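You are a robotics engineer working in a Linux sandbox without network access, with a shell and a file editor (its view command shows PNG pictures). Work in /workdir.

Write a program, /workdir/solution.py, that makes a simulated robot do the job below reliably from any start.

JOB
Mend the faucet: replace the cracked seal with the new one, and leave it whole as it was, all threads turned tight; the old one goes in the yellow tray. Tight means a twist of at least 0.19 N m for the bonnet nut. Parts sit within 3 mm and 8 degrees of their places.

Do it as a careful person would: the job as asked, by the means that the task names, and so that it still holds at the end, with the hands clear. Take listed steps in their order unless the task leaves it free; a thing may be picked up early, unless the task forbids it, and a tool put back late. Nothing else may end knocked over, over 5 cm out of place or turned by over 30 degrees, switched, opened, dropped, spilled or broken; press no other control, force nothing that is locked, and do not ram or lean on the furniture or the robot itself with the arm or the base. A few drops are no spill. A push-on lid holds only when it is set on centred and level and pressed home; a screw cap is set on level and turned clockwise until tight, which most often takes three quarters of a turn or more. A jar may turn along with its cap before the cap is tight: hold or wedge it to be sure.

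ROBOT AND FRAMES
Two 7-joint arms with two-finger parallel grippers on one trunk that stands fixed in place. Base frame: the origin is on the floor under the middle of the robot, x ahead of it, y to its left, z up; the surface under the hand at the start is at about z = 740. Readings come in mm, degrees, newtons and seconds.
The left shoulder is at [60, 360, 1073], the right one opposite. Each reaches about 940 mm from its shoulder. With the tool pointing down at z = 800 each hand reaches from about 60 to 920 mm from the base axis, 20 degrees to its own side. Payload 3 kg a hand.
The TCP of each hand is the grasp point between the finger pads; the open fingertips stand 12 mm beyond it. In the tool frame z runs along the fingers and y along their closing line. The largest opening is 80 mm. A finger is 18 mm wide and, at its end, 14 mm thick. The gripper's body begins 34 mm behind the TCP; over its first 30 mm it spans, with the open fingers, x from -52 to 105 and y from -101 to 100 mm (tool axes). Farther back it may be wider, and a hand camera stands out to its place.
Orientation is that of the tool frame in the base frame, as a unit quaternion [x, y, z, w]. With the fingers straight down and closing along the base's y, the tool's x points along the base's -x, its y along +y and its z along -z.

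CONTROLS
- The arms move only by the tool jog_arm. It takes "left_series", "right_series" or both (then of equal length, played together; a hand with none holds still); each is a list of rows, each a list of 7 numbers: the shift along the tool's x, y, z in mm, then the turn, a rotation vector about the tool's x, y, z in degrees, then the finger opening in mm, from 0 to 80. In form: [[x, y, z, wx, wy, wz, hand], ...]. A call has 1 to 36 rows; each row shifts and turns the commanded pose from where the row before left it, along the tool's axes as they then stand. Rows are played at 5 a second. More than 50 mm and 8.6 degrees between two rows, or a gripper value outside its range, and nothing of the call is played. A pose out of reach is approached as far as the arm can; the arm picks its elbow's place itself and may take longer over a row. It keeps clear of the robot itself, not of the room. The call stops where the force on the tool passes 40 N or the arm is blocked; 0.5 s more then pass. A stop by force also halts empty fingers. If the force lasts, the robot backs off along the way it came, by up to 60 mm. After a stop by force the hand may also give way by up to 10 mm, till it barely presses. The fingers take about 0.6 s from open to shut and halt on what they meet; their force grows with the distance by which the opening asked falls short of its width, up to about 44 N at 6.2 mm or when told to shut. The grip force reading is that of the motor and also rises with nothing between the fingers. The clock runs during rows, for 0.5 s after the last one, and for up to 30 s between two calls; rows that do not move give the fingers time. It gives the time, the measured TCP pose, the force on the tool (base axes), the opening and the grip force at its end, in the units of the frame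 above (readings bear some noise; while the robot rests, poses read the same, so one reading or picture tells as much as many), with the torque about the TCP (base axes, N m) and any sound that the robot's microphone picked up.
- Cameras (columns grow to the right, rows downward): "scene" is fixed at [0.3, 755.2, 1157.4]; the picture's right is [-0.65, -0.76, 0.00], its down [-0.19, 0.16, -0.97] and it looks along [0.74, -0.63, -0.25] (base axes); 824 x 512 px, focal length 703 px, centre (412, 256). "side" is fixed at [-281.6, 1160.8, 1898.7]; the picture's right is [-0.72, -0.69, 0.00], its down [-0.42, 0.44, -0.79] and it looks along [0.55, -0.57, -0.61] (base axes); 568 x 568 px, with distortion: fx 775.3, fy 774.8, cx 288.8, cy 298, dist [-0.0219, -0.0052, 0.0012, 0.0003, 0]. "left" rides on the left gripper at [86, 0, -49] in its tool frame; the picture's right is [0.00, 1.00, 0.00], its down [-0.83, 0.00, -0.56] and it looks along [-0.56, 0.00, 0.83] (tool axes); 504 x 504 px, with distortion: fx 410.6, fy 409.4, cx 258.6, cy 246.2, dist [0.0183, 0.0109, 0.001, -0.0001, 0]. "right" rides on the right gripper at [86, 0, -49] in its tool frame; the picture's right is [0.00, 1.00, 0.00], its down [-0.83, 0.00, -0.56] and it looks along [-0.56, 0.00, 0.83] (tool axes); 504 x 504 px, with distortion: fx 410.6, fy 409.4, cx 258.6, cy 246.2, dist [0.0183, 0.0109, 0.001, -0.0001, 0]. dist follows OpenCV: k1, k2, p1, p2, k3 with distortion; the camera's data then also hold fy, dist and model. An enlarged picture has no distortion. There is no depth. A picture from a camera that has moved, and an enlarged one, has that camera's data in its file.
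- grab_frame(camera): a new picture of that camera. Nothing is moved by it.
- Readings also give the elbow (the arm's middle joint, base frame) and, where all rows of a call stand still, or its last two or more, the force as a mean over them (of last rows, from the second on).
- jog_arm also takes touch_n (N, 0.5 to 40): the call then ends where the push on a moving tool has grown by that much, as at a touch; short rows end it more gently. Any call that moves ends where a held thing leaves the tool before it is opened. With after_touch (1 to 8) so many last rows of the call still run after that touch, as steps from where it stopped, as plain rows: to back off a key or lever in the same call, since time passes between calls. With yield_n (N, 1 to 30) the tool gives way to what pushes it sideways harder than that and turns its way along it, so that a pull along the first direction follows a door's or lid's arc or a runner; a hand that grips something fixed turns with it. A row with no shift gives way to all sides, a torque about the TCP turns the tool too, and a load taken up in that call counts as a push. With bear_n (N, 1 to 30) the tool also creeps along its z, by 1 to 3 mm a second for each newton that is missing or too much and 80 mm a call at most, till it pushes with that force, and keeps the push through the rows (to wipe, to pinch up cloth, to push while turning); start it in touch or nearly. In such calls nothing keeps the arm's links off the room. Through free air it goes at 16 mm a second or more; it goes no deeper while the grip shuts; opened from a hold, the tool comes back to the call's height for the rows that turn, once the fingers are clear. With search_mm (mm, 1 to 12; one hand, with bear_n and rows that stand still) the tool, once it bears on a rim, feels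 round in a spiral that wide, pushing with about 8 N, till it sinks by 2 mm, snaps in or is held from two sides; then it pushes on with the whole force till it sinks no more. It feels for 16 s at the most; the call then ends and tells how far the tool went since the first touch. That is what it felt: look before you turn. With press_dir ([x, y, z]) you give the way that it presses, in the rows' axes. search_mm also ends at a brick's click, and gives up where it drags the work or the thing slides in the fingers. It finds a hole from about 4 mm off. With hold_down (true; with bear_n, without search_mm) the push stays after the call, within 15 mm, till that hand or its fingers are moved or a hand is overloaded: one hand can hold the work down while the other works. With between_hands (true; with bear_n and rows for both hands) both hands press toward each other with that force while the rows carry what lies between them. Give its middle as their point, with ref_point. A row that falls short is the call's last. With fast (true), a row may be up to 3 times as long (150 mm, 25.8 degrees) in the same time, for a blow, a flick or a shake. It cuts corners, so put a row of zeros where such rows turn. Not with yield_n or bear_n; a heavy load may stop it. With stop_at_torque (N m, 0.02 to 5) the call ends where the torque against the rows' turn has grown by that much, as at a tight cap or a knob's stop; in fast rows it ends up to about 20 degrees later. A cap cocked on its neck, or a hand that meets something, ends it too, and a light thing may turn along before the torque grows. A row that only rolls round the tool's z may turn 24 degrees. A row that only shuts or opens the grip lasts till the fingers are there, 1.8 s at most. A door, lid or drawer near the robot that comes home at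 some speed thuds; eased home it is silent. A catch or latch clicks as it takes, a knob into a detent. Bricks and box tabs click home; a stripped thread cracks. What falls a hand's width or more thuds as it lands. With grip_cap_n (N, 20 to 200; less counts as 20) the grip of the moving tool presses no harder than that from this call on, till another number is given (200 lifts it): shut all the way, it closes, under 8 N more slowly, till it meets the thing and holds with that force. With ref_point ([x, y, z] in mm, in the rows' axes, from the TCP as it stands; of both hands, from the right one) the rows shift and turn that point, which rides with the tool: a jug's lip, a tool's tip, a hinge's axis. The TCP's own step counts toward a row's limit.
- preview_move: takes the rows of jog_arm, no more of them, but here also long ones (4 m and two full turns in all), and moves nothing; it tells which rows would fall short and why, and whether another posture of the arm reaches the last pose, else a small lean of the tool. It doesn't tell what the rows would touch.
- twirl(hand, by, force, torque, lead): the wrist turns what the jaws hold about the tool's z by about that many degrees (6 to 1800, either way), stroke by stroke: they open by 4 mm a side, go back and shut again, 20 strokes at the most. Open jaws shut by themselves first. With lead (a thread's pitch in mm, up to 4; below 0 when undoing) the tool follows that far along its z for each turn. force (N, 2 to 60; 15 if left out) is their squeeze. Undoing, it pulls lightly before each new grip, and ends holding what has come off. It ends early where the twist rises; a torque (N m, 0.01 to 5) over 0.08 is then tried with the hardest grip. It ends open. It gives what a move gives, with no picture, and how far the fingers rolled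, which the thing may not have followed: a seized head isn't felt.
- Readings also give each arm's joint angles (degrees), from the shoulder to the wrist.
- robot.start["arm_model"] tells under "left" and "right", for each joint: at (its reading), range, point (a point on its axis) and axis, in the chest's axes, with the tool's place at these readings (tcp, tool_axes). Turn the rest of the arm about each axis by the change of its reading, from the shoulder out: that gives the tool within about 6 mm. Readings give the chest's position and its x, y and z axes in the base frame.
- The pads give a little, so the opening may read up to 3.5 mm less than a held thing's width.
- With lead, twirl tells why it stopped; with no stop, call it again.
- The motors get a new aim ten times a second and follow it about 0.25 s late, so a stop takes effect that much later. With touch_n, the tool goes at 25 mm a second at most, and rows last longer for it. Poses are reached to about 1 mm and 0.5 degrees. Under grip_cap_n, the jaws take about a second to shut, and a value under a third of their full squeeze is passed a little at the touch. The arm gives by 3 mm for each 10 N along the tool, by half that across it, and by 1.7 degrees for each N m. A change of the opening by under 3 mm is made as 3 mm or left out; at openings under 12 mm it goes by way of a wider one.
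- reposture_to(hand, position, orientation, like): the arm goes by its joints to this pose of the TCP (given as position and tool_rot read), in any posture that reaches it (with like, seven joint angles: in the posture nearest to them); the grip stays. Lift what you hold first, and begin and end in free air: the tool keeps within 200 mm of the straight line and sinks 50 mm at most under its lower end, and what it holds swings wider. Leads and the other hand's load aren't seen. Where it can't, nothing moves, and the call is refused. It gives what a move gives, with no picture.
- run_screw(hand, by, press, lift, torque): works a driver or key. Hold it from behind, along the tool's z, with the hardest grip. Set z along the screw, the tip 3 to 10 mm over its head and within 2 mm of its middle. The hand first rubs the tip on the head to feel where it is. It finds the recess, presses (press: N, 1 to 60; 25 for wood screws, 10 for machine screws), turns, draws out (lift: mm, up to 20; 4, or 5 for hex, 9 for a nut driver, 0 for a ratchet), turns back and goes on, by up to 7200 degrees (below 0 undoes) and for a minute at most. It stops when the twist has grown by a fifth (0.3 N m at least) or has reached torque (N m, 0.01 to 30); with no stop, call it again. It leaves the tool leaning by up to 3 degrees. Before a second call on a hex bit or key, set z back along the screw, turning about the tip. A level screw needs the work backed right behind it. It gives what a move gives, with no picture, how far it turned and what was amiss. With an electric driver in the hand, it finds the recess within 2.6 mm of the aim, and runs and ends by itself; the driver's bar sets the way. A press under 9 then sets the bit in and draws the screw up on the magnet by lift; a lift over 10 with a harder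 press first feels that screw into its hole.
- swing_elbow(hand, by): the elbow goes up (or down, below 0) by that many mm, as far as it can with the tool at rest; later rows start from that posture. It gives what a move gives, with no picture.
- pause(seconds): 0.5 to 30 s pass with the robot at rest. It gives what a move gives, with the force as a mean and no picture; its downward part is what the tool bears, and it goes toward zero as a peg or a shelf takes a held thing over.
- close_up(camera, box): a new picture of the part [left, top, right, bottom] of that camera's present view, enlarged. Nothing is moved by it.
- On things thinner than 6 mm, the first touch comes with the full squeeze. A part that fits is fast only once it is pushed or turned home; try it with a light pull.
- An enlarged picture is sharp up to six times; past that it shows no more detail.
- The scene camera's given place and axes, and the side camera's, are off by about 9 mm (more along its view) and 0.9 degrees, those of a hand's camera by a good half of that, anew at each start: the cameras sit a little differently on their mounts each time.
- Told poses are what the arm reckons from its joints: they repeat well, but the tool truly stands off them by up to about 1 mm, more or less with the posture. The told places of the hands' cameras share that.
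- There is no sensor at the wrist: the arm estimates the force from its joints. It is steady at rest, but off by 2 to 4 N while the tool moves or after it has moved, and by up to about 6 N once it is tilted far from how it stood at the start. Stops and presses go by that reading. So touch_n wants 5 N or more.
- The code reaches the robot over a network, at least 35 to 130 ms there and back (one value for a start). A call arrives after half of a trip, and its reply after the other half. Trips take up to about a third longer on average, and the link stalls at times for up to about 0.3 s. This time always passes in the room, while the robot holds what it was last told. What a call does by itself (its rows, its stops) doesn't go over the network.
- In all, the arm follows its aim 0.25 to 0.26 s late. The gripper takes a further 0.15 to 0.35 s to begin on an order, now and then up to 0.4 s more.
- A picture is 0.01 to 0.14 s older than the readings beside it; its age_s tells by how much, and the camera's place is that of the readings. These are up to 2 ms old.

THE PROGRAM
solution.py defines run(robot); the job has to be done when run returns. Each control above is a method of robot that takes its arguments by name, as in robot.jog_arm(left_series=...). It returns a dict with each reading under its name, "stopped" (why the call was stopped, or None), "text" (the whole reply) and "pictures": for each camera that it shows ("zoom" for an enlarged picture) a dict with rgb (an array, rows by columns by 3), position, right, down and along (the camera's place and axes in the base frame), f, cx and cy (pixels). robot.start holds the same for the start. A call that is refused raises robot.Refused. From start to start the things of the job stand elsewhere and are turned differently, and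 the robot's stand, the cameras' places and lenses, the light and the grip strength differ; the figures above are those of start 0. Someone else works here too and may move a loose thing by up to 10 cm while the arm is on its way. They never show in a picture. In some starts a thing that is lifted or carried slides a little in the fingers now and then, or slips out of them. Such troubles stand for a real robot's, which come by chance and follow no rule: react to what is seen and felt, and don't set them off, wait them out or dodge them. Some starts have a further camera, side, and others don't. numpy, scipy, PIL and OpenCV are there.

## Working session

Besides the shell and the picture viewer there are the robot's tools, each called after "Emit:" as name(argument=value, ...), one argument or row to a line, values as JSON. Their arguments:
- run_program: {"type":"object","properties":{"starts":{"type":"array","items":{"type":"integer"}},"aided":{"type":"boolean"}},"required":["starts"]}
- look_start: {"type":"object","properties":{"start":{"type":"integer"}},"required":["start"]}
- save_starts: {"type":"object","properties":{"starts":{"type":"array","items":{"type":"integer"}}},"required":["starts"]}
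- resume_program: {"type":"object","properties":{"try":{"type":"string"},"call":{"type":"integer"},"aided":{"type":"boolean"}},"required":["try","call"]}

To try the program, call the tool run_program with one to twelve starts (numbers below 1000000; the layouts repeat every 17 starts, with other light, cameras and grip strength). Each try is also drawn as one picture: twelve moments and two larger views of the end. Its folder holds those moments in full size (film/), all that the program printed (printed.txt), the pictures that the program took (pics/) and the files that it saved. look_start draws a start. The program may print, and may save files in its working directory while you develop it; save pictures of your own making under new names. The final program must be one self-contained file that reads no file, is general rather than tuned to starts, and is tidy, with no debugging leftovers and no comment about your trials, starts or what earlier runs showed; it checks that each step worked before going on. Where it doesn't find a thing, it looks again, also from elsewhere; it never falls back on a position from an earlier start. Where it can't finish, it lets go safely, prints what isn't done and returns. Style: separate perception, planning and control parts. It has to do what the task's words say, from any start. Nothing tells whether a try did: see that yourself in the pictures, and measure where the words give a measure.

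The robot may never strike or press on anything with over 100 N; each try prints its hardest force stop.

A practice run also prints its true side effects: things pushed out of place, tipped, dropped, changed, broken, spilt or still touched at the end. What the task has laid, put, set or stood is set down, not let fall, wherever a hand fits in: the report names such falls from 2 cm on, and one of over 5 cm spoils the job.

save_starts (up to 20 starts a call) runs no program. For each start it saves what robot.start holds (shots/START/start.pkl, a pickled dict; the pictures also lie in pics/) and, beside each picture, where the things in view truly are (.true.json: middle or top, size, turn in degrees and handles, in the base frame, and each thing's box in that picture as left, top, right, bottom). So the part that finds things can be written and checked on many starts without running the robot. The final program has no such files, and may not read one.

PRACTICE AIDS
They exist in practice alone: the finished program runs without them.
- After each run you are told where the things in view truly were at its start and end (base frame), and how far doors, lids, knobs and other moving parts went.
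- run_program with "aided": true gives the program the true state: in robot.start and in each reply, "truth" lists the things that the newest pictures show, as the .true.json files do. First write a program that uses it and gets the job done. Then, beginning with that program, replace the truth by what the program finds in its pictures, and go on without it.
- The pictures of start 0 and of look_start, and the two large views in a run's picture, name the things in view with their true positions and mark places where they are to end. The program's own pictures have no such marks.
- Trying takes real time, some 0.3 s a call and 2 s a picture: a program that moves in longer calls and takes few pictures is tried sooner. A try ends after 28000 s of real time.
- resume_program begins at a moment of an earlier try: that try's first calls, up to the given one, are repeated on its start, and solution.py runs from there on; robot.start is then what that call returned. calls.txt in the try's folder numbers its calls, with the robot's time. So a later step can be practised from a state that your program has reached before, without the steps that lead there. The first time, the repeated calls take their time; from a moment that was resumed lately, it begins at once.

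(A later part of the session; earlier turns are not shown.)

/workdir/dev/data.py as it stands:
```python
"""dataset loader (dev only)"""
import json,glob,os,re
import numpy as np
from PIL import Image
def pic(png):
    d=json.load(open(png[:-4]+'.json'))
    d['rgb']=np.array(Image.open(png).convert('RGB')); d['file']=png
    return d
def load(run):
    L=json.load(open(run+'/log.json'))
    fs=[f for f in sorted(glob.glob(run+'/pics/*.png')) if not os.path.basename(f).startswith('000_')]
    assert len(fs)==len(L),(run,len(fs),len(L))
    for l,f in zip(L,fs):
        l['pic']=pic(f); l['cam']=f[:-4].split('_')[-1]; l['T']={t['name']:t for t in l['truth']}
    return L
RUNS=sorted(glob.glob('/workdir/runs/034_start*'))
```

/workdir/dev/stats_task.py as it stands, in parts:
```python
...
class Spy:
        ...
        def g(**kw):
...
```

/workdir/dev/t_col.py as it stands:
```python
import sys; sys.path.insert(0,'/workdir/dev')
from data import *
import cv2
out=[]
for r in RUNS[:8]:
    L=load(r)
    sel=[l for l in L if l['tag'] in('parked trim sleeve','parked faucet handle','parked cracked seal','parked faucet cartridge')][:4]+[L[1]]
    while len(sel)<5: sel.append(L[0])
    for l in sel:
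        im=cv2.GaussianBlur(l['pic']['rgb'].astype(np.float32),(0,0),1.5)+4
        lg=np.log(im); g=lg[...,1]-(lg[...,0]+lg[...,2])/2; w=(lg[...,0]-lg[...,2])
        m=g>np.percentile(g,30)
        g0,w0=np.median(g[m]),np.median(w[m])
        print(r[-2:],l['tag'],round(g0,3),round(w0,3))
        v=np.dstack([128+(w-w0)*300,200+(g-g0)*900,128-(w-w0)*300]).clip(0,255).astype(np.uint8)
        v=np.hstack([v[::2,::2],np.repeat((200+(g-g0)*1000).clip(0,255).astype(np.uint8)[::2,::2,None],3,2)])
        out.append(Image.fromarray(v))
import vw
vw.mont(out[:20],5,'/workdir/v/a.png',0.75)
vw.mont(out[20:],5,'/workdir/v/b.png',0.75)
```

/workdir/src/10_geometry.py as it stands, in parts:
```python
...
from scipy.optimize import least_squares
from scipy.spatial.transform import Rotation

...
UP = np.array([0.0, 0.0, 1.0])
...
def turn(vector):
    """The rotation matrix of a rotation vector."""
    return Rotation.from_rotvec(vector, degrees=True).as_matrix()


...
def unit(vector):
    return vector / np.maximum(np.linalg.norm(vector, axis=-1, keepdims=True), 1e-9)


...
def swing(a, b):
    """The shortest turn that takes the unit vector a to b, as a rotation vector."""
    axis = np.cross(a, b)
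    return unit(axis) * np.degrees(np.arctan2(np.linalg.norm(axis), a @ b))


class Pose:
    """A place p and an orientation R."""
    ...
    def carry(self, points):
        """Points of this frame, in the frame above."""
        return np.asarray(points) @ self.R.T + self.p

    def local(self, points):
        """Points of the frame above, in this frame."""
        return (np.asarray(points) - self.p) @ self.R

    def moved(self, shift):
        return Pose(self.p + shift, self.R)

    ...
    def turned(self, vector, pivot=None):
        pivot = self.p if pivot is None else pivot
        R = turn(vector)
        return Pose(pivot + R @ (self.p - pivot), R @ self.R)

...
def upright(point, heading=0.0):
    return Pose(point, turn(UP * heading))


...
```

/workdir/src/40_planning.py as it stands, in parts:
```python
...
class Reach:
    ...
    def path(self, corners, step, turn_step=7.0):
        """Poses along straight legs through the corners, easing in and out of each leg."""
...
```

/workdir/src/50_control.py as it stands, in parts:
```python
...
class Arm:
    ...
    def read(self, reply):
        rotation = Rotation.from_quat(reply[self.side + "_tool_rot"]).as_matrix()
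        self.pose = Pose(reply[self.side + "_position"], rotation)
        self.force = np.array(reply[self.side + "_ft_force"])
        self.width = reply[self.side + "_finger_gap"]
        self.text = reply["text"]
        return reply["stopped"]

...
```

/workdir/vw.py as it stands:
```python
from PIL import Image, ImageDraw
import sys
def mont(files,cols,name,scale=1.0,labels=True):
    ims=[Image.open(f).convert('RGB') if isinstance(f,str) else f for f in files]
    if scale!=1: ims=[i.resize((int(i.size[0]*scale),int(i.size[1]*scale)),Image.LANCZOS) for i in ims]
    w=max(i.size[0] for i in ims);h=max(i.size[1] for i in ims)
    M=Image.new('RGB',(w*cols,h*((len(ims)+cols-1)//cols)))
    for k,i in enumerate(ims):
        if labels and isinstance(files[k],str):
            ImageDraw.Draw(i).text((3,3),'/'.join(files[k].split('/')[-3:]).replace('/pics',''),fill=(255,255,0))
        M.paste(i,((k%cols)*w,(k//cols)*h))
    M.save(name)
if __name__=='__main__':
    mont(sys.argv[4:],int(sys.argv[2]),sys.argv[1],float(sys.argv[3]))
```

View /workdir/v/b.png

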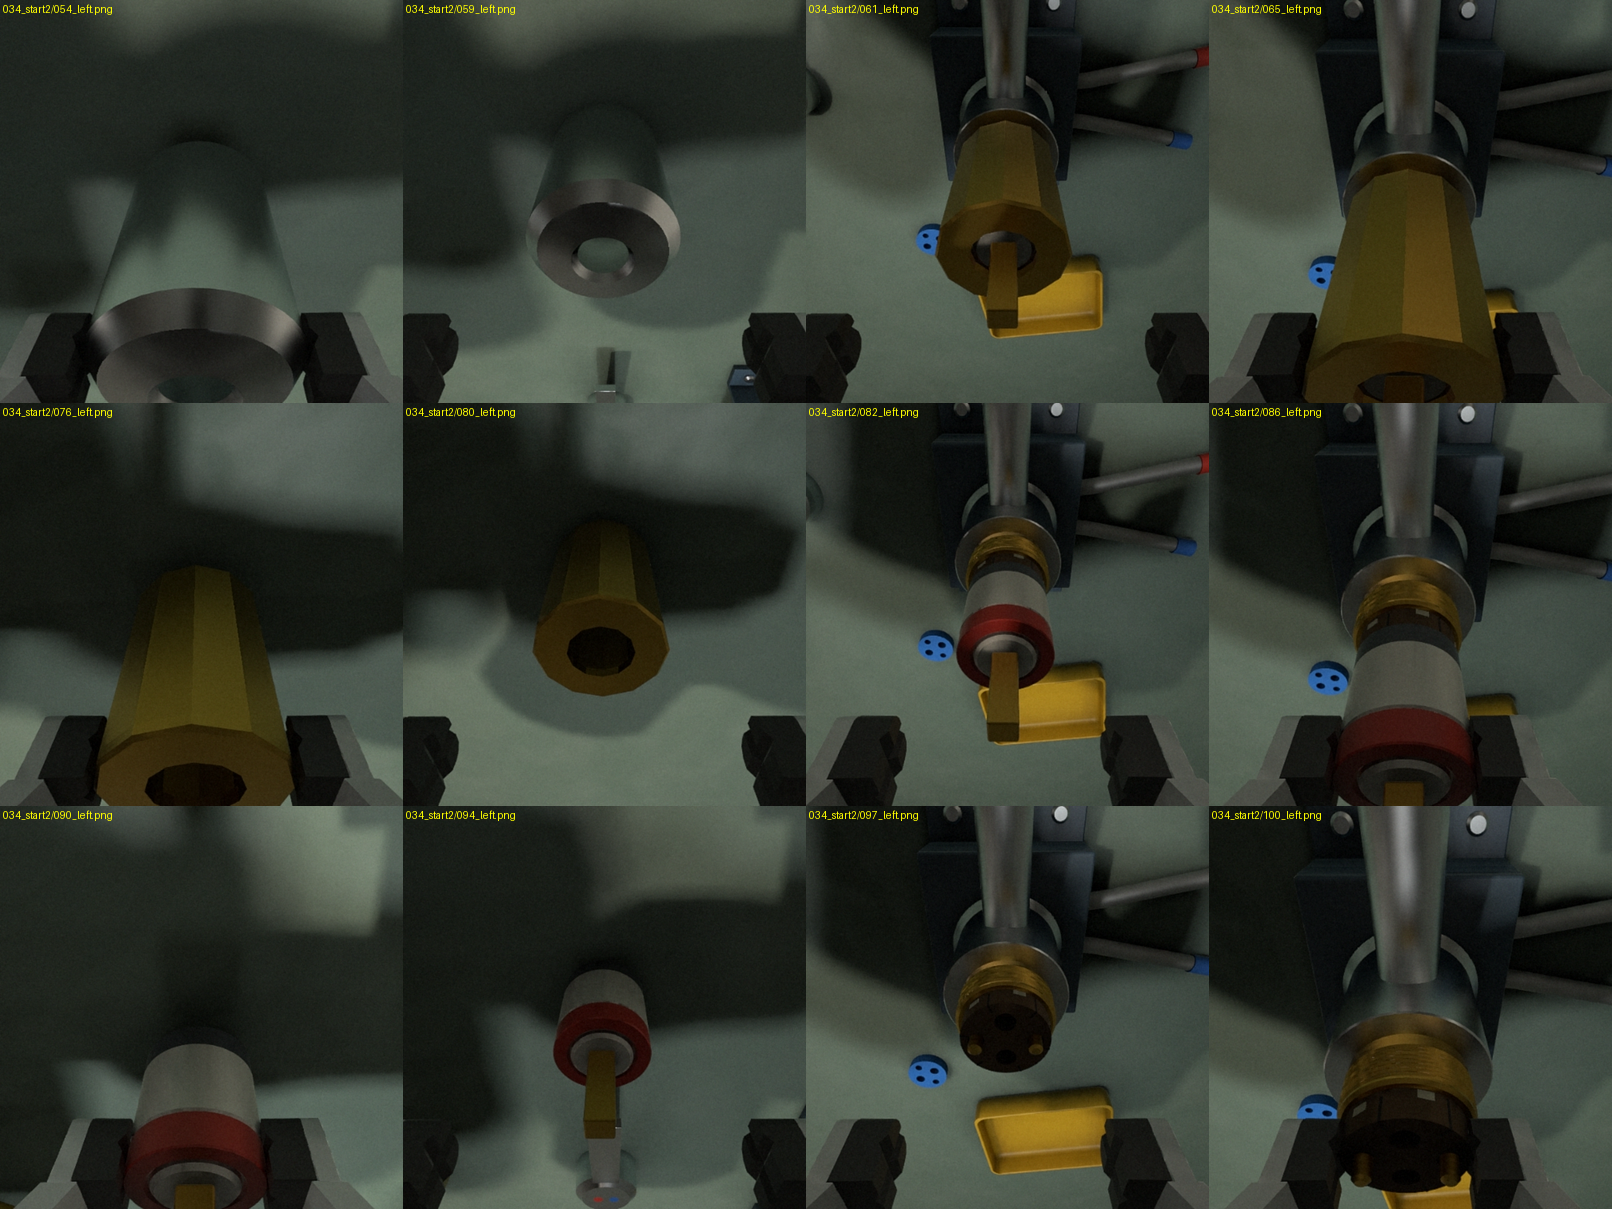

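```bash
cd /workdir && echo $PYTHONPATH; cp vw.py dev/vw.py; python3 dev/t_col.py | awk '{printf "%s %s %s | ", $1,$(NF-1),$NF} NR%5==0{print ""}'
```

```text
10 0.125 0.084 | 10 0.135 0.05 | 10 0.148 0.063 | 10 0.153 0.079 | 10 0.114 0.042 | 
11 0.127 -0.067 | 11 0.125 -0.028 | 11 0.13 -0.057 | 11 0.131 -0.103 | 11 0.114 0.026 | 
13 0.13 -0.064 | 13 0.125 0.036 | 13 0.125 0.036 | 13 0.125 0.036 | 13 0.125 0.036 | 
14 0.145 0.107 | 14 0.133 0.069 | 14 0.124 0.106 | 14 0.138 0.109 | 14 0.119 0.059 | 
t2 0.167 0.053 | t2 0.14 0.001 | t2 0.162 0.043 | t2 0.159 0.033 | t2 0.127 0.014 | 
t3 0.137 0.055 | t3 0.136 0.006 | t3 0.143 0.013 | t3 0.141 -0.007 | t3 0.124 0.082 | 
t6 0.15 -0.081 | t6 0.142 -0.057 | t6 0.151 -0.069 | t6 0.153 -0.105 | t6 0.132 -0.017 | 
t8 0.132 -0.047 | t8 0.136 -0.056 | t8 0.128 -0.052 | t8 0.145 -0.033 | t8 0.118 -0.06 | 
```

View /workdir/v/b.png

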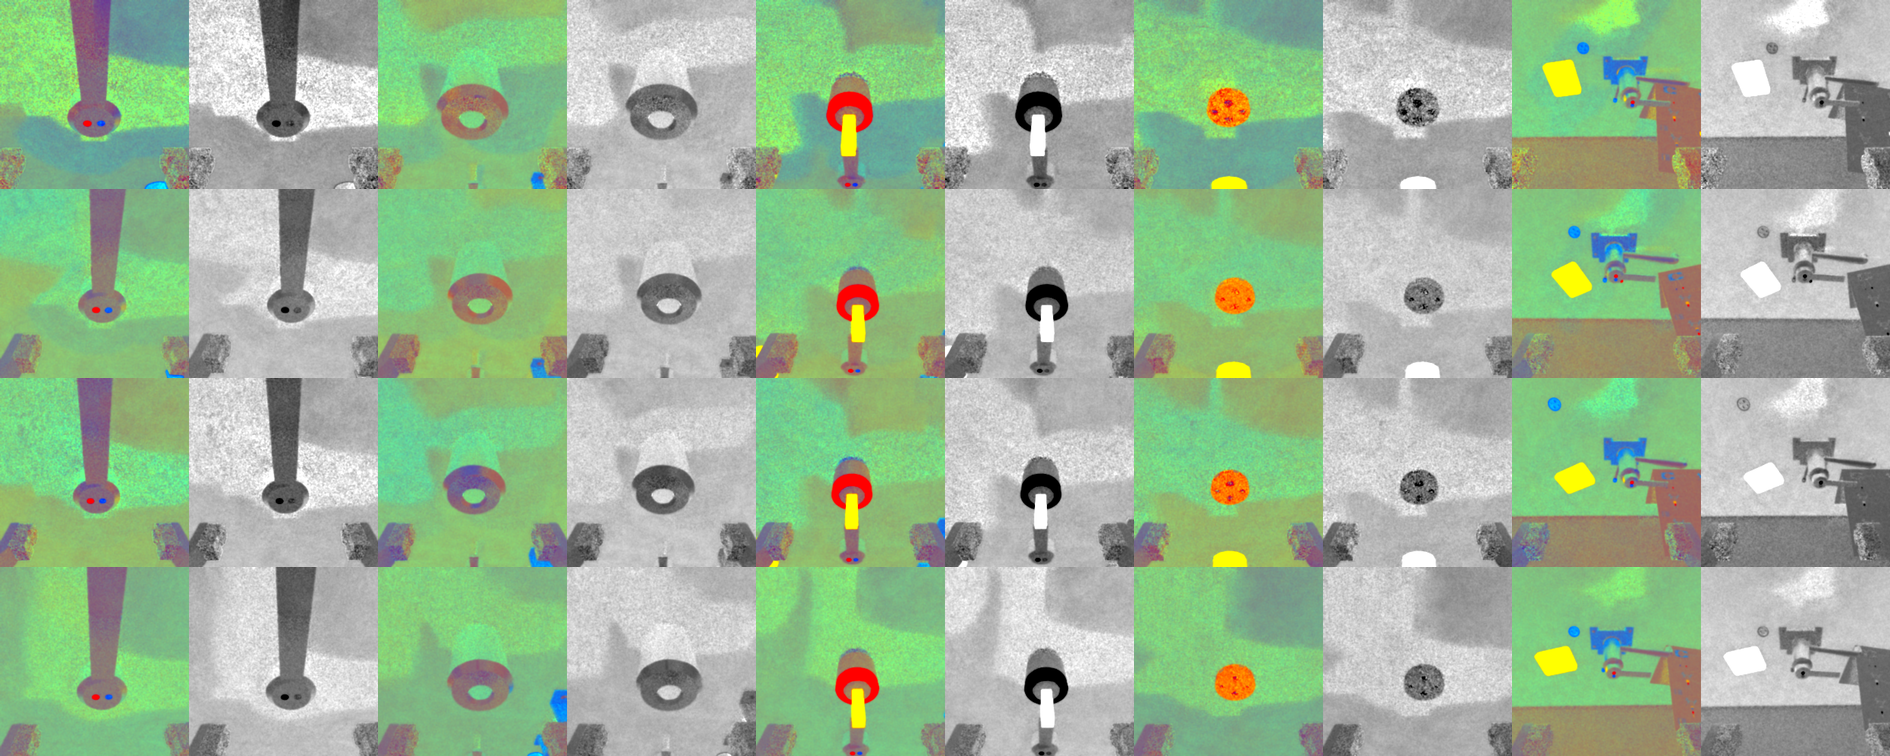

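```bash
cd /workdir && sed -i 's/^from scipy.spatial.transform import Rotation/from scipy.spatial import ConvexHull\nfrom scipy.spatial.transform import Rotation/' src/10_geometry.py && cat > src/15_shapes.py <<'E'


class Solid:
    """The convex hull of some corners, in one colour."""

    def __init__(self, corners, colour):
        self.corners, self.colour = np.array(corners, float), colour
        hull = ConvexHull(self.corners)
        self.planes = np.unique(hull.equations.round(5), axis=0)
        marks = []
        for face, neighbours in enumerate(hull.neighbors):
            for k, other in enumerate(neighbours):
                normals = hull.equations[[face, other], :3]
                if other > face and normals[0] @ normals[1] < 0.9999:
                    a, b = self.corners[np.delete(hull.simplices[face], k)]
                    length = np.linalg.norm(b - a)
                    count = int(min(length / 3 + 1, 30)) * (length > 0.3)
                    marks += [(a + (b - a) * (i + 0.5) / count, unit(b - a), *normals) for i in range(count)]
        self.marks = np.array(marks)

    def hit(self, eye, rays):
        """For each ray from the eye: how far it runs to this solid, and the normal there."""
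        slope = rays @ self.planes[:, :3].T
        run = -(self.planes[:, :3] @ eye + self.planes[:, 3]) / np.where(slope == 0, 1e-12, slope)
        entries = np.where(slope < 0, run, -np.inf)
        entry, leaving = entries.max(1), np.where(slope < 0, np.inf, run).min(1)
        return np.where((entry < leaving) & (entry > 0), entry, np.inf), self.planes[entries.argmax(1), :3]


def rod(a, b, width, colour, end_width=None, sides=32):
    """A round or many-sided bar from a to b; plain numbers are heights on the z axis."""
    a, b = (UP * end if np.isscalar(end) else np.array(end, float) for end in (a, b))
    angles = np.arange(sides) * 2 * np.pi / sides
    rim = np.c_[np.cos(angles), np.sin(angles), 0 * angles] @ turn(swing(UP, unit(b - a))).T / 2
    return Solid([*(a + rim * width), *(b + rim * (end_width or width))], colour)


def block(xs, ys, zs, colour):
    return Solid([(x, y, z) for x in xs for y in ys for z in zs], colour)


def spot(x, y, z, width, colour=None, sides=24):
    """A mark or the mouth of a hole on a level face."""
    return rod((x, y, z - 0.05), (x, y, z + 0.05), width, colour, sides=sides)


class Shape:
    """Solids that move as one."""

    def __init__(self, *solids):
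        self.solids = solids
        self.corners = np.vstack([solid.corners for solid in solids])
        self.marks = np.vstack([solid.marks for solid in solids])
        self.middle = (self.corners.min(0) + self.corners.max(0)) / 2
        self.radius = np.linalg.norm(self.corners - self.middle, axis=1).max()

    def hit(self, pose, eye, rays):
        """For each ray from the eye: how far it runs to the shape, the solid it meets, the normal."""
        runs, normals = zip(*(solid.hit(pose.local(eye), rays @ pose.R) for solid in self.solids))
        first, every = np.argmin(runs, axis=0), np.arange(len(rays))
        return np.array(runs)[first, every], first, np.array(normals)[first, every] @ pose.R.T

    def edges(self, pose, eye):
        """Points on the outline and the creases that face the eye, and their directions."""
        points, directions, left, right = self.marks.transpose(1, 0, 2)
        sight = unit(pose.local(eye) - points)
        facing = np.array([(left * sight).sum(1), (right * sight).sum(1)])
        crease = (left * right).sum(1) < 0.93
        chosen = np.where(crease, facing.max(0) > 0.1, facing.prod(0) < 0)
        return points[chosen], directions[chosen]
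E
cat > dev/t_grid.py <<'E'
# overlay helper: calibrate with dots (dev only), cache mounts
import sys; sys.path.insert(0,'/workdir/dev')
from data import *
exec(open('/workdir/src/10_geometry.py').read())
import pickle
np.set_printoptions(precision=2, suppress=True, linewidth=200)
def cam(p):
    R=Rotation.from_matrix(np.transpose([p['right'],p['down'],p['along']])).as_matrix()
    return Pose(p['position'],R)
def und(p):
    K=np.array([[p['f'],0,p['cx']],[0,p['fy'],p['cy']],[0,0,1]])
    return cv2.undistort(p['rgb'],K,np.array(p['dist'])),K
def proj(C,K,X):
    q=C.local(X); return q[...,:2]/q[...,2:]*K[[0,1],[0,1]]+K[:2,2]
M={}
for r in RUNS:
    L=load(r); F=np.array(L[2]['T']['trim sleeve']['centre'][:2])
    obs=[]
    for l in L:
        if l['tag']!='cal' and not (l['tag']=='hover faucet handle' and l['p'][2]>950): continue
        im,K=und(l['pic']); C=cam(l['pic']); lg=np.log(cv2.GaussianBlur(im.astype(np.float32),(0,0),0.8)+6)
        c=proj(C,K,np.array([*F,946.])); d=np.linalg.norm(C.p-[*F,946]); yy,xx=np.mgrid[:504,:504]
        m=np.hypot(xx-c[0],yy-c[1])<410*16/d
        uv=[]
        for s in (lg[...,0]-lg[...,1],lg[...,2]-lg[...,0]):
            s=np.where(m,s,0); n,lab=cv2.connectedComponents((s>s.max()*0.45).astype(np.uint8)); k=lab.flat[s.argmax()]
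            uv.append([xx[lab==k].mean(),yy[lab==k].mean()])
        obs.append((C,np.array(uv)))
    def res(x):
        m=Pose(x[:3],turn(x[3:6])); P=np.array([[x[6],x[7],946.5],[x[8],x[9],946.5]])
        return np.r_[np.concatenate([((proj(C@m,K,P)-uv)*np.linalg.norm(C.p-P[0])/410).ravel() for C,uv in obs]),x[:3]/30,x[3:6]/3]
    s=least_squares(res,[0]*6+[F[0]-5,F[1],F[0]+5,F[1]],loss='soft_l1',f_scale=0.5); x=s.x
    print(r[-7:],x[:6],'mid',(x[6:8]+x[8:10])/2-F,'sep',x[8:10]-x[6:8],'res',np.linalg.norm(s.fun[:-6].reshape(-1,2,2).mean(1),axis=1))
    M[r]=x[:6]
pickle.dump(M,open('/workdir/dev/mounts.pkl','wb'))
E
python3 dev/t_grid.py
```

```text
start10 [-1.67 -6.35 -4.96 -0.91 -0.14  0.02] mid [-0.45  0.32] sep [10.14 -0.  ] res [0.94 0.57 0.41 0.24 0.17 0.25 0.46 0.35]
start11 [ 0.05 -1.66 10.03  0.07 -0.41  0.14] mid [0.26 2.05] sep [10.02  0.01] res [0.15 0.07 0.18 0.11 0.16 0.07 0.08 0.04]
start13 [ 0.92 -3.35  4.31 -0.19  0.45  0.08] mid [-0.34  0.74] sep [ 9.95 -0.  ] res [0.23 0.27 0.19 0.11 0.11 0.1  0.13 0.29]
start14 [ 4.39 -2.01 -0.65  0.21 -0.01  0.37] mid [0.15 0.97] sep [10.04 -0.01] res [0.13 0.22 0.2  0.28 0.31 0.07 0.07 0.08]
_start2 [ 2.91  1.46  7.45 -0.5   0.07  0.02] mid [0.27 0.05] sep [10.02 -0.02] res [0.25 0.2  0.53 0.27 0.31 0.09 0.13 0.16]
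_start3 [-3.31 -1.68 -4.81 -0.5  -0.13 -0.57] mid [-0.68  1.85] sep [10.04 -0.11] res [8.83 0.08 0.05 0.07 0.08 0.18 0.34 0.08]
_start6 [ 1.16 -1.08 -8.79  0.21  0.22 -0.06] mid [-0.52  1.3 ] sep [9.96 0.  ] res [0.02 0.11 0.24 0.12 0.04 0.01 0.01 0.05]
_start8 [-3.97 -5.59 -1.45  0.02  0.38  0.34] mid [-0.32  1.85] sep [9.97 0.  ] res [0.03 0.3  0.05 0.11 0.11 0.02 0.02 0.28]
```

```bash
cd /workdir && cat > dev/ortho.py <<'E'
import sys; sys.path.insert(0,'/workdir/dev')
from data import *
exec(open('/workdir/src/10_geometry.py').read())
import pickle,vw
MOUNT=pickle.load(open('/workdir/dev/mounts.pkl','rb'))
def cam(p,r=None):
    R=Rotation.from_matrix(np.transpose([p['right'],p['down'],p['along']])).as_matrix()
    C=Pose(p['position'],R)
    if r: x=MOUNT[r]; C=C@Pose(x[:3],turn(x[3:]))
    return C
def und(p):
    K=np.array([[p['f'],0,p['cx']],[0,p.get('fy',p['f']),p['cy']],[0,0,1]])
    return (cv2.undistort(p['rgb'],K,np.array(p['dist'])) if 'dist' in p else p['rgb']),K
def proj(C,K,X):
    q=C.local(X); return q[...,:2]/q[...,2:]*K[[0,1],[0,1]]+K[:2,2]
def ortho(p,r,plane,xr,yr,s=3,grid=20,gain=1.6):
    im,K=und(p); C=cam(p,r)
    xs=np.arange(xr[0],xr[1],1/s); ys=np.arange(yr[1],yr[0],-1/s); X,Y=np.meshgrid(xs,ys)
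    uv=proj(C,K,plane.carry(np.dstack([X,Y,0*X]))).astype(np.float32)
    o=(255*(cv2.remap(im,uv[...,0],uv[...,1],cv2.INTER_CUBIC)/255.)**(1/gain)).clip(0,255).astype(np.uint8).copy()
    for x in range(-600,600,grid):
        for y in range(-600,600,grid):
            u,v=int(round((x-xr[0])*s)),int(round((yr[1]-y)*s))
            cv2.drawMarker(o,(u,v),(255,0,255) if x and y else (255,255,0),cv2.MARKER_CROSS,5,1)
    return Image.fromarray(o)
E
cat > /tmp/a.py <<'E'
import sys; sys.path.insert(0,'/workdir/dev')
from ortho import *
r=RUNS[6]; L=load(r); F=np.array(L[2]['T']['trim sleeve']['centre'][:2])
P=lambda z:upright([*F,z],90)
ims=[ortho(L[1]['pic'],r,P(743),(-100,200),(-170,90),2),ortho(L[2]['pic'],r,P(785),(-100,200),(-170,90),2),ortho(L[1]['pic'],r,P(822),(-100,200),(-170,90),2),
 ortho(L[4]['pic'],r,P(755),(-100,200),(-170,90),2),ortho(L[5]['pic'],r,P(785),(-100,200),(-170,90),2),ortho(L[8]['pic'],r,P(952),(-40,110),(-65,65),4,10)]
vw.mont(ims,3,'/workdir/v/a.png')
E
python3 /tmp/a.py
```

```text
(no output)
```

View /workdir/v/a.png

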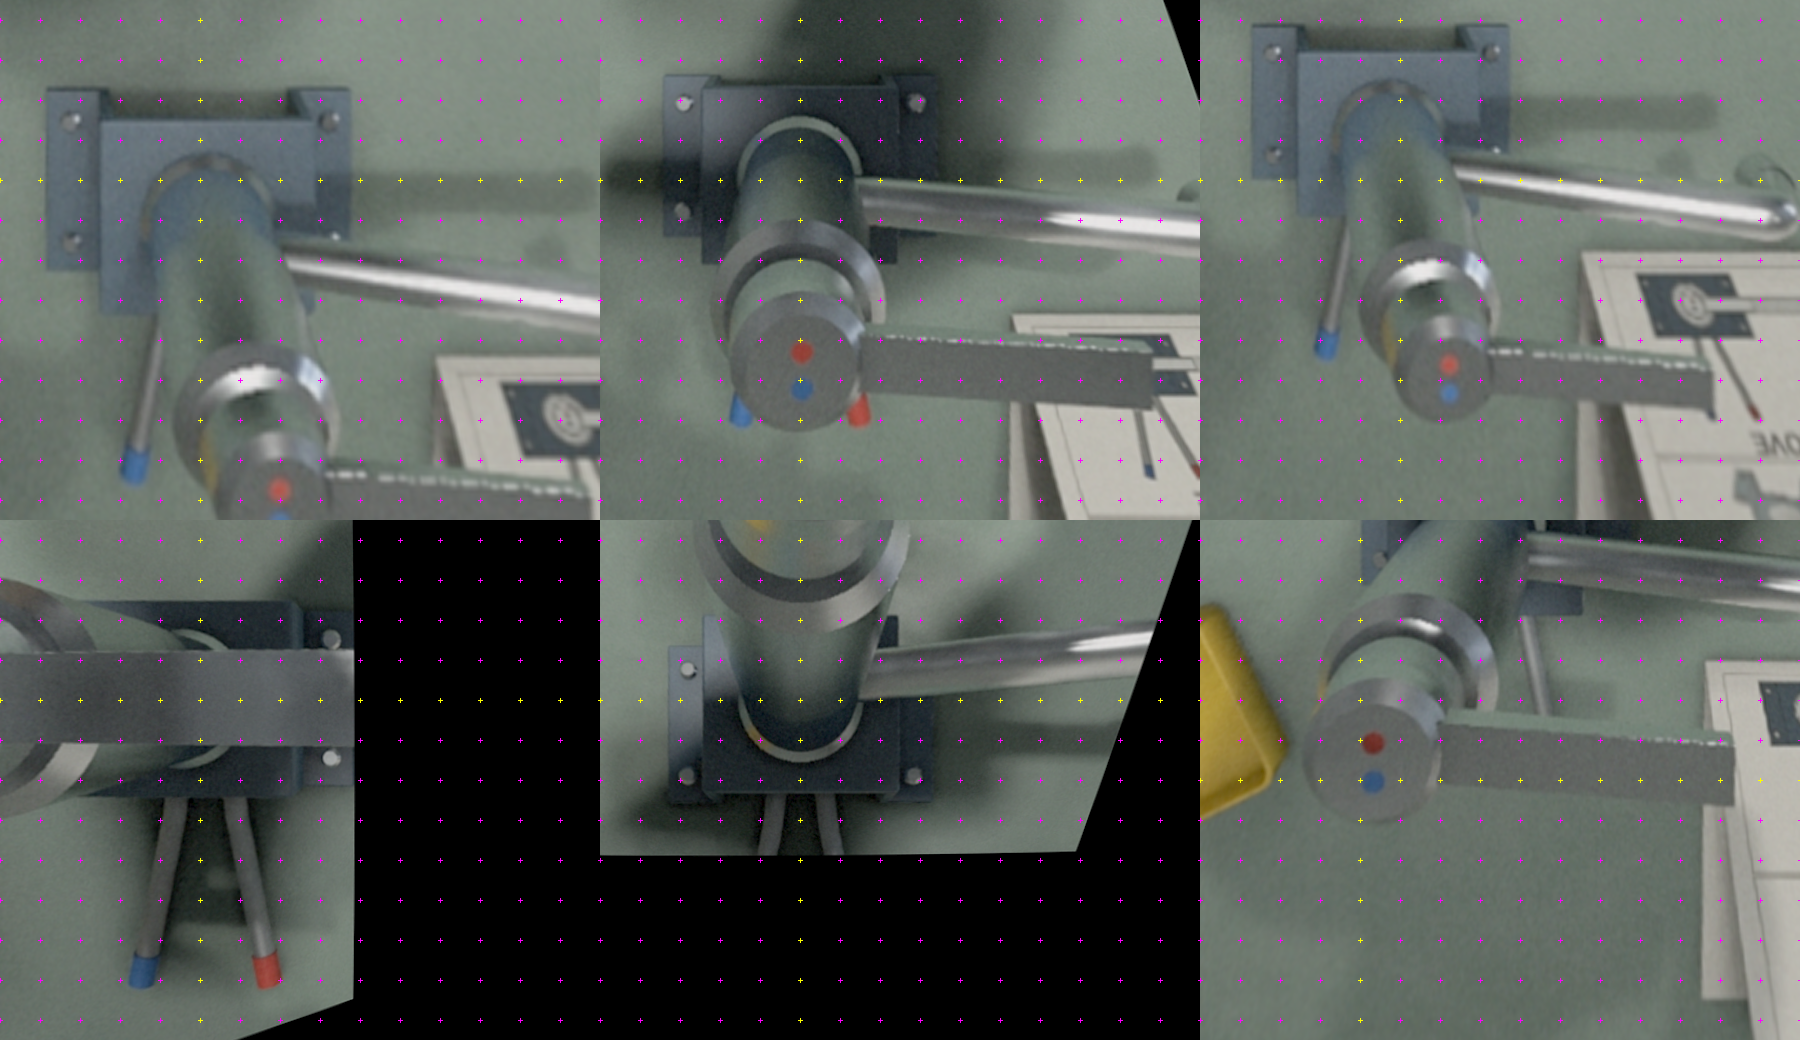

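```bash
cd /workdir && cat > src/30_perception.py <<'E'


# ---------------------------------------------------------------- perception

# Each colour's range of greenness and of warmth: log ratios, which shadows leave alone.
COLOURS = {
    "table": ((0.085, 0.4), (-0.3, 0.35)),
    "grey": ((-0.15, 0.07), (-0.3, 0.35)),
    "navy": ((-0.15, 0.15), (-1.0, -0.15)),
    "blue": ((-0.2, 0.8), (-4.0, -0.6)),
    "red": ((-3.0, -0.3), (0.4, 4.0)),
    "brown": ((-0.3, 0.08), (0.35, 1.3)),
    "brass": ((0.12, 2.0), (0.6, 4.0)),
}
SHADES = {**{name: name for name in COLOURS}, "chrome": "grey"}


class View:
    """One picture freed of distortion, its camera's pose, and the fingers that stand in it."""

    def __init__(self, picture, mount=Pose(), fingers=()):
        self.focus = np.array([picture["f"], picture.get("fy", picture["f"])])
        self.centre = np.array([picture["cx"], picture["cy"]])
        axes = np.transpose([picture["right"], picture["down"], picture["along"]])
        self.told = Pose(picture["position"], Rotation.from_matrix(axes).as_matrix())
        self.camera, self.fingers = self.told @ mount, list(fingers)
        lens = np.eye(3)
        lens[[0, 1], [0, 1]], lens[:2, 2] = self.focus, self.centre
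        rgb = cv2.undistort(np.float32(picture["rgb"]), lens, np.array(picture.get("dist", [0.0] * 5)))
        self.size = np.array(rgb.shape[1::-1])
        self.image = cv2.GaussianBlur(np.log(rgb + 30), (0, 0), 0.8)
        red, green, blue = cv2.split(np.log(cv2.GaussianBlur(rgb, (0, 0), 1.5) + 4))
        self.tints = np.dstack([green - (red + blue) / 2, red - blue])
        self.colours = {name: self.likeness(*ranges) for name, ranges in COLOURS.items()}

    def likeness(self, greenness, warmth):
        """For each pixel, from 1 (well within these ranges) to -1."""
        low, high = np.transpose([greenness, warmth])
        within = np.minimum(self.tints - low, high - self.tints) / (0.02, 0.08)
        return np.float32(within.min(2).clip(-1, 1))

    def project(self, points):
        """The pixels of points, and how many pixels a millimetre spans there."""
        local = self.camera.local(points)
        depth = np.maximum(local[..., 2], 1e-3)
        return local[..., :2] / depth[..., None] * self.focus + self.centre, self.focus[0] / depth

    def holds(self, pixels):
        return ((pixels > 5) & (pixels < self.size - 6)).all(-1)

    def nearest(self, things, rays):
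        """How far each ray runs till it meets a finger or one of the placed shapes."""
        runs = [shape.hit(pose, self.camera.p, rays)[0] for shape, pose in [*self.fingers, *things]]
        return np.min([np.full(len(rays), np.inf), *runs], axis=0)


def sample(image, pixels):
    pixels = np.float32(pixels)
    return cv2.remap(image, pixels[..., 0], pixels[..., 1], cv2.INTER_LINEAR, borderMode=cv2.BORDER_REPLICATE)


class Outline:
    """A shape's visible edges in a view, each point paired with the sharp edge nearest to it."""

    def __init__(self, view, shape, pose, others, reach):
        points, directions = shape.edges(pose, view.camera.p)
        sight = pose.carry(points) - view.camera.p
        pixels, scale = view.project(pose.carry(points))
        seen = view.holds(pixels)
        seen[seen] = (view.nearest([(shape, pose), *others], unit(sight[seen]))
                      > np.linalg.norm(sight[seen], axis=1) - 0.5)
        self.view, self.points = view, points[seen]
        pixels, scale = pixels[seen], scale[seen]
        along = unit(view.project(pose.carry(self.points + directions[seen]))[0] - pixels)
        self.normals = along[:, ::-1] * (1, -1)
        self.targets, self.weights = pixels, np.zeros(len(pixels))
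        if len(pixels):
            spread = np.maximum(reach * scale, 1.5)
            offsets, self.weights = self.search(pixels, along, spread)
            self.targets = pixels + self.normals * offsets[:, None]
        self.grain = np.maximum(0.15 * scale, 0.5)

    def search(self, pixels, along, spread):
        """Looks across the edges; a shadow's soft border is told from a thing's by its width."""
        half = int(min(2.5 * spread.max(), 50)) + 6
        steps = np.arange(-half, half + 1)
        across = pixels[:, None] + self.normals[:, None] * steps[:, None]
        profiles = np.mean([sample(self.view.image, across + along[:, None] * k) for k in (-2, 0, 2)], axis=0)
        slopes = np.gradient(profiles, axis=1)
        soft = cv2.GaussianBlur(slopes, (17, 1), 4.0)
        tint = slopes - slopes.mean(2, keepdims=True)
        strength = np.linalg.norm(slopes - soft + 1.5 * tint, axis=2) * ((slopes * (slopes - soft)).sum(2) > 0)
        before, here, after = strength[:, :-2], strength[:, 1:-1], strength[:, 2:]
        merit = (here / (here + 0.04) * np.exp(-(steps[1:-1] / spread[:, None]) ** 2 / 2)
                 * (here >= before) * (here > after) * self.view.holds(across[:, 1:-1]))
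        best = np.arange(len(pixels)), merit.argmax(1)
        before, here, after = before[best], here[best], after[best]
        finer = (after - before) / (2 * np.maximum(2 * here - before - after, 1e-6))
        return steps[1:-1][best[1]] + finer.clip(-1, 1), (merit[best] > 0) * here ** 2 / (here ** 2 + 0.025 ** 2)

    def misses(self, pose):
        pixels = self.view.project(pose.carry(self.points))[0]
        return ((pixels - self.targets) * self.normals).sum(1) / self.grain


def fit_outline(views, shape, pose, slack, others=(), reaches=(3.0, 2.0, 1.2, 0.8, 0.5)):
    """Draws a pose onto the edges in the views; slack is how far it may shift and turn.
    Returns the pose and the share of its edges that the pictures bear out."""
    pivot, slack, change = pose.carry(shape.middle), np.array(slack, float), np.zeros(6)

    def changed(by):
        return pose.turned(by[3:] * slack[3:], pivot).moved(by[:3] * slack[:3])

    for reach in reaches:
        outlines = [Outline(view, shape, changed(change), others, reach) for view in views]
        trust = np.concatenate([outline.weights for outline in outlines])
        if len(trust) < 12:
            return pose, 0.0

        def misses(by):
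            return np.concatenate([outline.misses(changed(by)) for outline in outlines])

        for _ in range(3):
            miss = misses(change)
            slopes = np.transpose([(misses(change + step) - miss) / 1e-3 for step in np.eye(6) * 1e-3])
            weights = 0.1 * trust / (1 + (miss / (3 * reach)) ** 2) ** 2
            change = change - np.linalg.solve(slopes.T * weights @ slopes + np.eye(6),
                                              slopes.T * weights @ miss + change)
    return changed(change), np.mean(trust * np.exp(-(misses(change) / 2.5) ** 2))
E
cat > dev/lib.py <<'E'
import sys; sys.path.insert(0,'/workdir/dev')
from data import *
import pickle,vw,time
for f in sorted(glob.glob('/workdir/src/[1-3]*.py')): exec(compile(open(f).read(),f,'exec'))
np.set_printoptions(precision=2, suppress=True, linewidth=200)
MOUNT=pickle.load(open('/workdir/dev/mounts.pkl','rb'))
def mount(r): x=MOUNT[r]; return Pose(x[:3],turn(x[3:]))
def tool(l): return Pose(l['p'],l['R'])
def draw(view,things,others=(),zoom=2,crop=True,text=None):
    im=(255*((np.exp(view.image)-30).clip(0,255)/255)**0.65).astype(np.uint8)
    im=cv2.resize(im,None,fx=zoom,fy=zoom,interpolation=cv2.INTER_CUBIC); allp=[]
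    for shape,pose in things:
        o=Outline(view,shape,pose,[t for t in things if t[0] is not shape]+list(others),0.5)
        px=view.project(pose.carry(o.points))[0]; m=np.abs(o.misses(pose)); allp.append(px)
        for p,w,k in zip(px,o.weights,m):
            q=(p+0.5)*zoom-0.5
            cv2.circle(im,(int(q[0]*8),int(q[1]*8)),6,(0,255,0) if w>0.4 and k<2.5 else (255,0,255),-1,cv2.LINE_AA,3)
    allp=np.vstack(allp) if allp else []
    if crop and len(allp):
        a=((allp.min(0)-12)*zoom).clip(0).astype(int); b=((allp.max(0)+12)*zoom).astype(int); im=im[a[1]:b[1],a[0]:b[0]]
    im=np.ascontiguousarray(im)
    if text: cv2.putText(im,text,(2,12),0,0.45,(255,255,0),1)
    return Image.fromarray(im)
def sheet(ims,name='a',width=1800):
    rows=[[]]; 
    for i in ims:
        if sum(k.size[0] for k in rows[-1])+i.size[0]>width: rows.append([])
        rows[-1].append(i)
    M=Image.new('RGB',(width,sum(max(k.size[1] for k in r) for r in rows if r))); y=0
    for r in rows:
        x=0
        for k in r: M.paste(k,(x,y)); x+=k.size[0]
        if r: y+=max(k.size[1] for k in r)
    M.save(f'/workdir/v/{name}.png')
E
cat > dev/dims.py <<'E'
from lib import *
def FING(gap):
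    return Shape(*[block((-11,11),(s*(gap/2-1),s*(gap/2+20)),(-40,14),None) for s in(1,-1)])
def mk(l,r): return View(l['pic'],mount(r),[(FING(l['gap']),tool(l))])
def fitdims(make,x0,groups,iters=(2,1.2,0.8,0.5,0.5),fixed=()):
    """groups: list of [views,pose,slack,others]"""
    names=[k for k in x0 if k not in fixed]; x=dict(x0)
    for reach in iters:
        sh=make(**x); rows=[];J=[];W=[]
        alt=[make(**{**x,k:x[k]+0.01}) for k in names]
        H=np.zeros((len(names),)*2); g=np.zeros(len(names)); sup=[]
        for G in groups:
            views,pose0,slack,others=G[:4]
            pose,s=fit_outline(views,sh,pose0,slack,others,reaches=(3,2,1.2,reach)); sup.append(s)
            if len(G)==4: G.append(pose)
            G[4]=pose
            Js=[];ms=[];ws=[]
            for v in views:
                o=Outline(v,sh,pose,others,reach)
                if not len(o.points): continue
                m=o.misses(pose); P=o.points.copy(); cols=[]
                from scipy.spatial import cKDTree
                for a in alt:
                    o.points=a.marks[cKDTree(a.marks[:,0]).query(P)[1],0]; d=(o.misses(pose)-m)/0.01; d[np.linalg.norm(o.points-P,axis=1)>0.05]=0; cols.append(d)
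                o.points=P
                for k in range(6):
                    e=np.eye(6)[k]*1e-3*np.array(slack); cols.append((o.misses(pose.turned(e[3:]).moved(e[:3]))-m)/1e-3)
                Js.append(np.transpose(cols)); ms.append(m); ws.append(0.1*o.weights/(1+(m/(3*reach))**2)**2)
            Jm=np.vstack(Js); m=np.concatenate(ms); w=np.concatenate(ws); n=len(names)
            A=Jm.T*w@Jm; A[n:,n:]+=np.eye(6); b=Jm.T*w@m; b[n:]=0
            K=A[:n,n:]@np.linalg.inv(A[n:,n:]); H+=A[:n,:n]-K@A[n:,:n]; g+=b[:n]
        d=-np.linalg.solve(H+np.eye(len(names))*0.5,g)
        for k,v in zip(names,d): x[k]=round(x[k]+v,2)
    print({k:float(v) for k,v in x.items()},'support',np.round(np.percentile(sup,[0,50,100]),2))
    return make(**x)
DATA={r:load(r) for r in RUNS}
def tag(r,t): return [l for l in DATA[r] if l['tag']==t]
def axis(r): return np.array(DATA[r][2]['T']['trim sleeve']['centre'][:2])
FLAT=(5,5,.3,.2,.2,10)
def groups(tags,name,z=None,head=90,others=lambda r:()):
    G=[]
    for r in RUNS:
        for ts in tags:
            ls=[l for t in ts for l in tag(r,t) if name in l['T']]
            if not ls: continue
            t=ls[0]['T'][name]
            if t['tilt']>6: continue
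            zz=t['foot_top_z'][0] if z is None else z
            ls=[l for l in ls if np.linalg.norm(np.array(l['T'][name]['centre'])-t['centre'])<3]
            G.append([[mk(l,r) for l in ls],upright([*t['centre'][:2],zz],t['yaw']+180),FLAT,others(r)])
    return G
def show(sh,G,n=4,zoom=2): return [draw(v,[(sh,g[4])],g[3],zoom) for g in G[:n] for v in g[0]]
E
cat > /tmp/a.py <<'E'
import sys; sys.path.insert(0,'/workdir/dev')
from dims import *
ims=[]
def seal(d,h,pin,pd,port,qd): return Shape(rod(0,h,d,'blue'),*[spot(0,s*pin,h,pd) for s in(1,-1)],*[spot(s*port,0,h,qd) for s in(1,-1)])
G=groups([['hover new seal','gripped new seal']],'new seal'); sh=fitdims(seal,dict(d=34,h=9,pin=11,pd=6.2,port=9,qd=9),G); ims+=show(sh,G,2,1.5)
def sleeve(d,c,h,t,hole): return Shape(rod(0,c,d,'chrome'),rod(c,h,d,'chrome',t),spot(0,0,h,hole))
G=groups([['hover trim sleeve','gripped trim sleeve'],['parked trim sleeve']],'trim sleeve'); sh=fitdims(sleeve,dict(d=56,c=76,h=81,t=46,hole=21),G); ims+=show(sh,G,2,1)
def nut(d,h,hole): return Shape(rod(0,h,d,'brass',sides=12),spot(0,0,h,hole,sides=12))
G=groups([['hover bonnet nut'],['parked bonnet nut']],'bonnet nut'); sh=fitdims(nut,dict(d=48,h=65,hole=24),G); ims+=show(sh,G,3,1.5)
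def cart(d,band,body,neck,nd,top,s,rd,r1,rh): return Shape(rod(0,band,d,None),rod(band,body,d,'grey'),rod(body,neck,nd,'grey'),block((-s/2,s/2),(-s/2,s/2),(neck,top),'brass'),rod(body,r1,rd,'red'),spot(0,0,r1,rh))
G=groups([['hover faucet cartridge','gripped faucet cartridge'],['parked faucet cartridge']],'faucet cartridge'); sh=fitdims(cart,dict(d=35,band=9,body=31,neck=41,nd=21,top=69,s=8.5,rd=35,r1=40,rh=24),G); ims+=show(sh,G,2,1.5)
sheet(ims)
E
time python3 /tmp/a.py
```

```text
{'d': 34.09, 'h': 10.17, 'pin': 11.02, 'pd': 5.78, 'port': 8.61, 'qd': 7.58} support [0.65 0.73 0.83]
{'d': 56.32, 'c': 73.84, 'h': 79.98, 't': 46.21, 'hole': 20.39} support [0.6  0.68 0.71]
{'d': 48.84, 'h': 64.58, 'hole': 23.11} support [0.69 0.77 0.8 ]
{'d': 35.06, 'band': 8.4, 'body': 32.37, 'neck': 42.26, 'nd': 21.34, 'top': 70.09, 's': 8.78, 'rd': 34.62, 'r1': 40.99, 'rh': 22.74} support [0.61 0.7  0.8 ]
real	0m53.586s
user	0m44.964s
sys	0m8.810s
```

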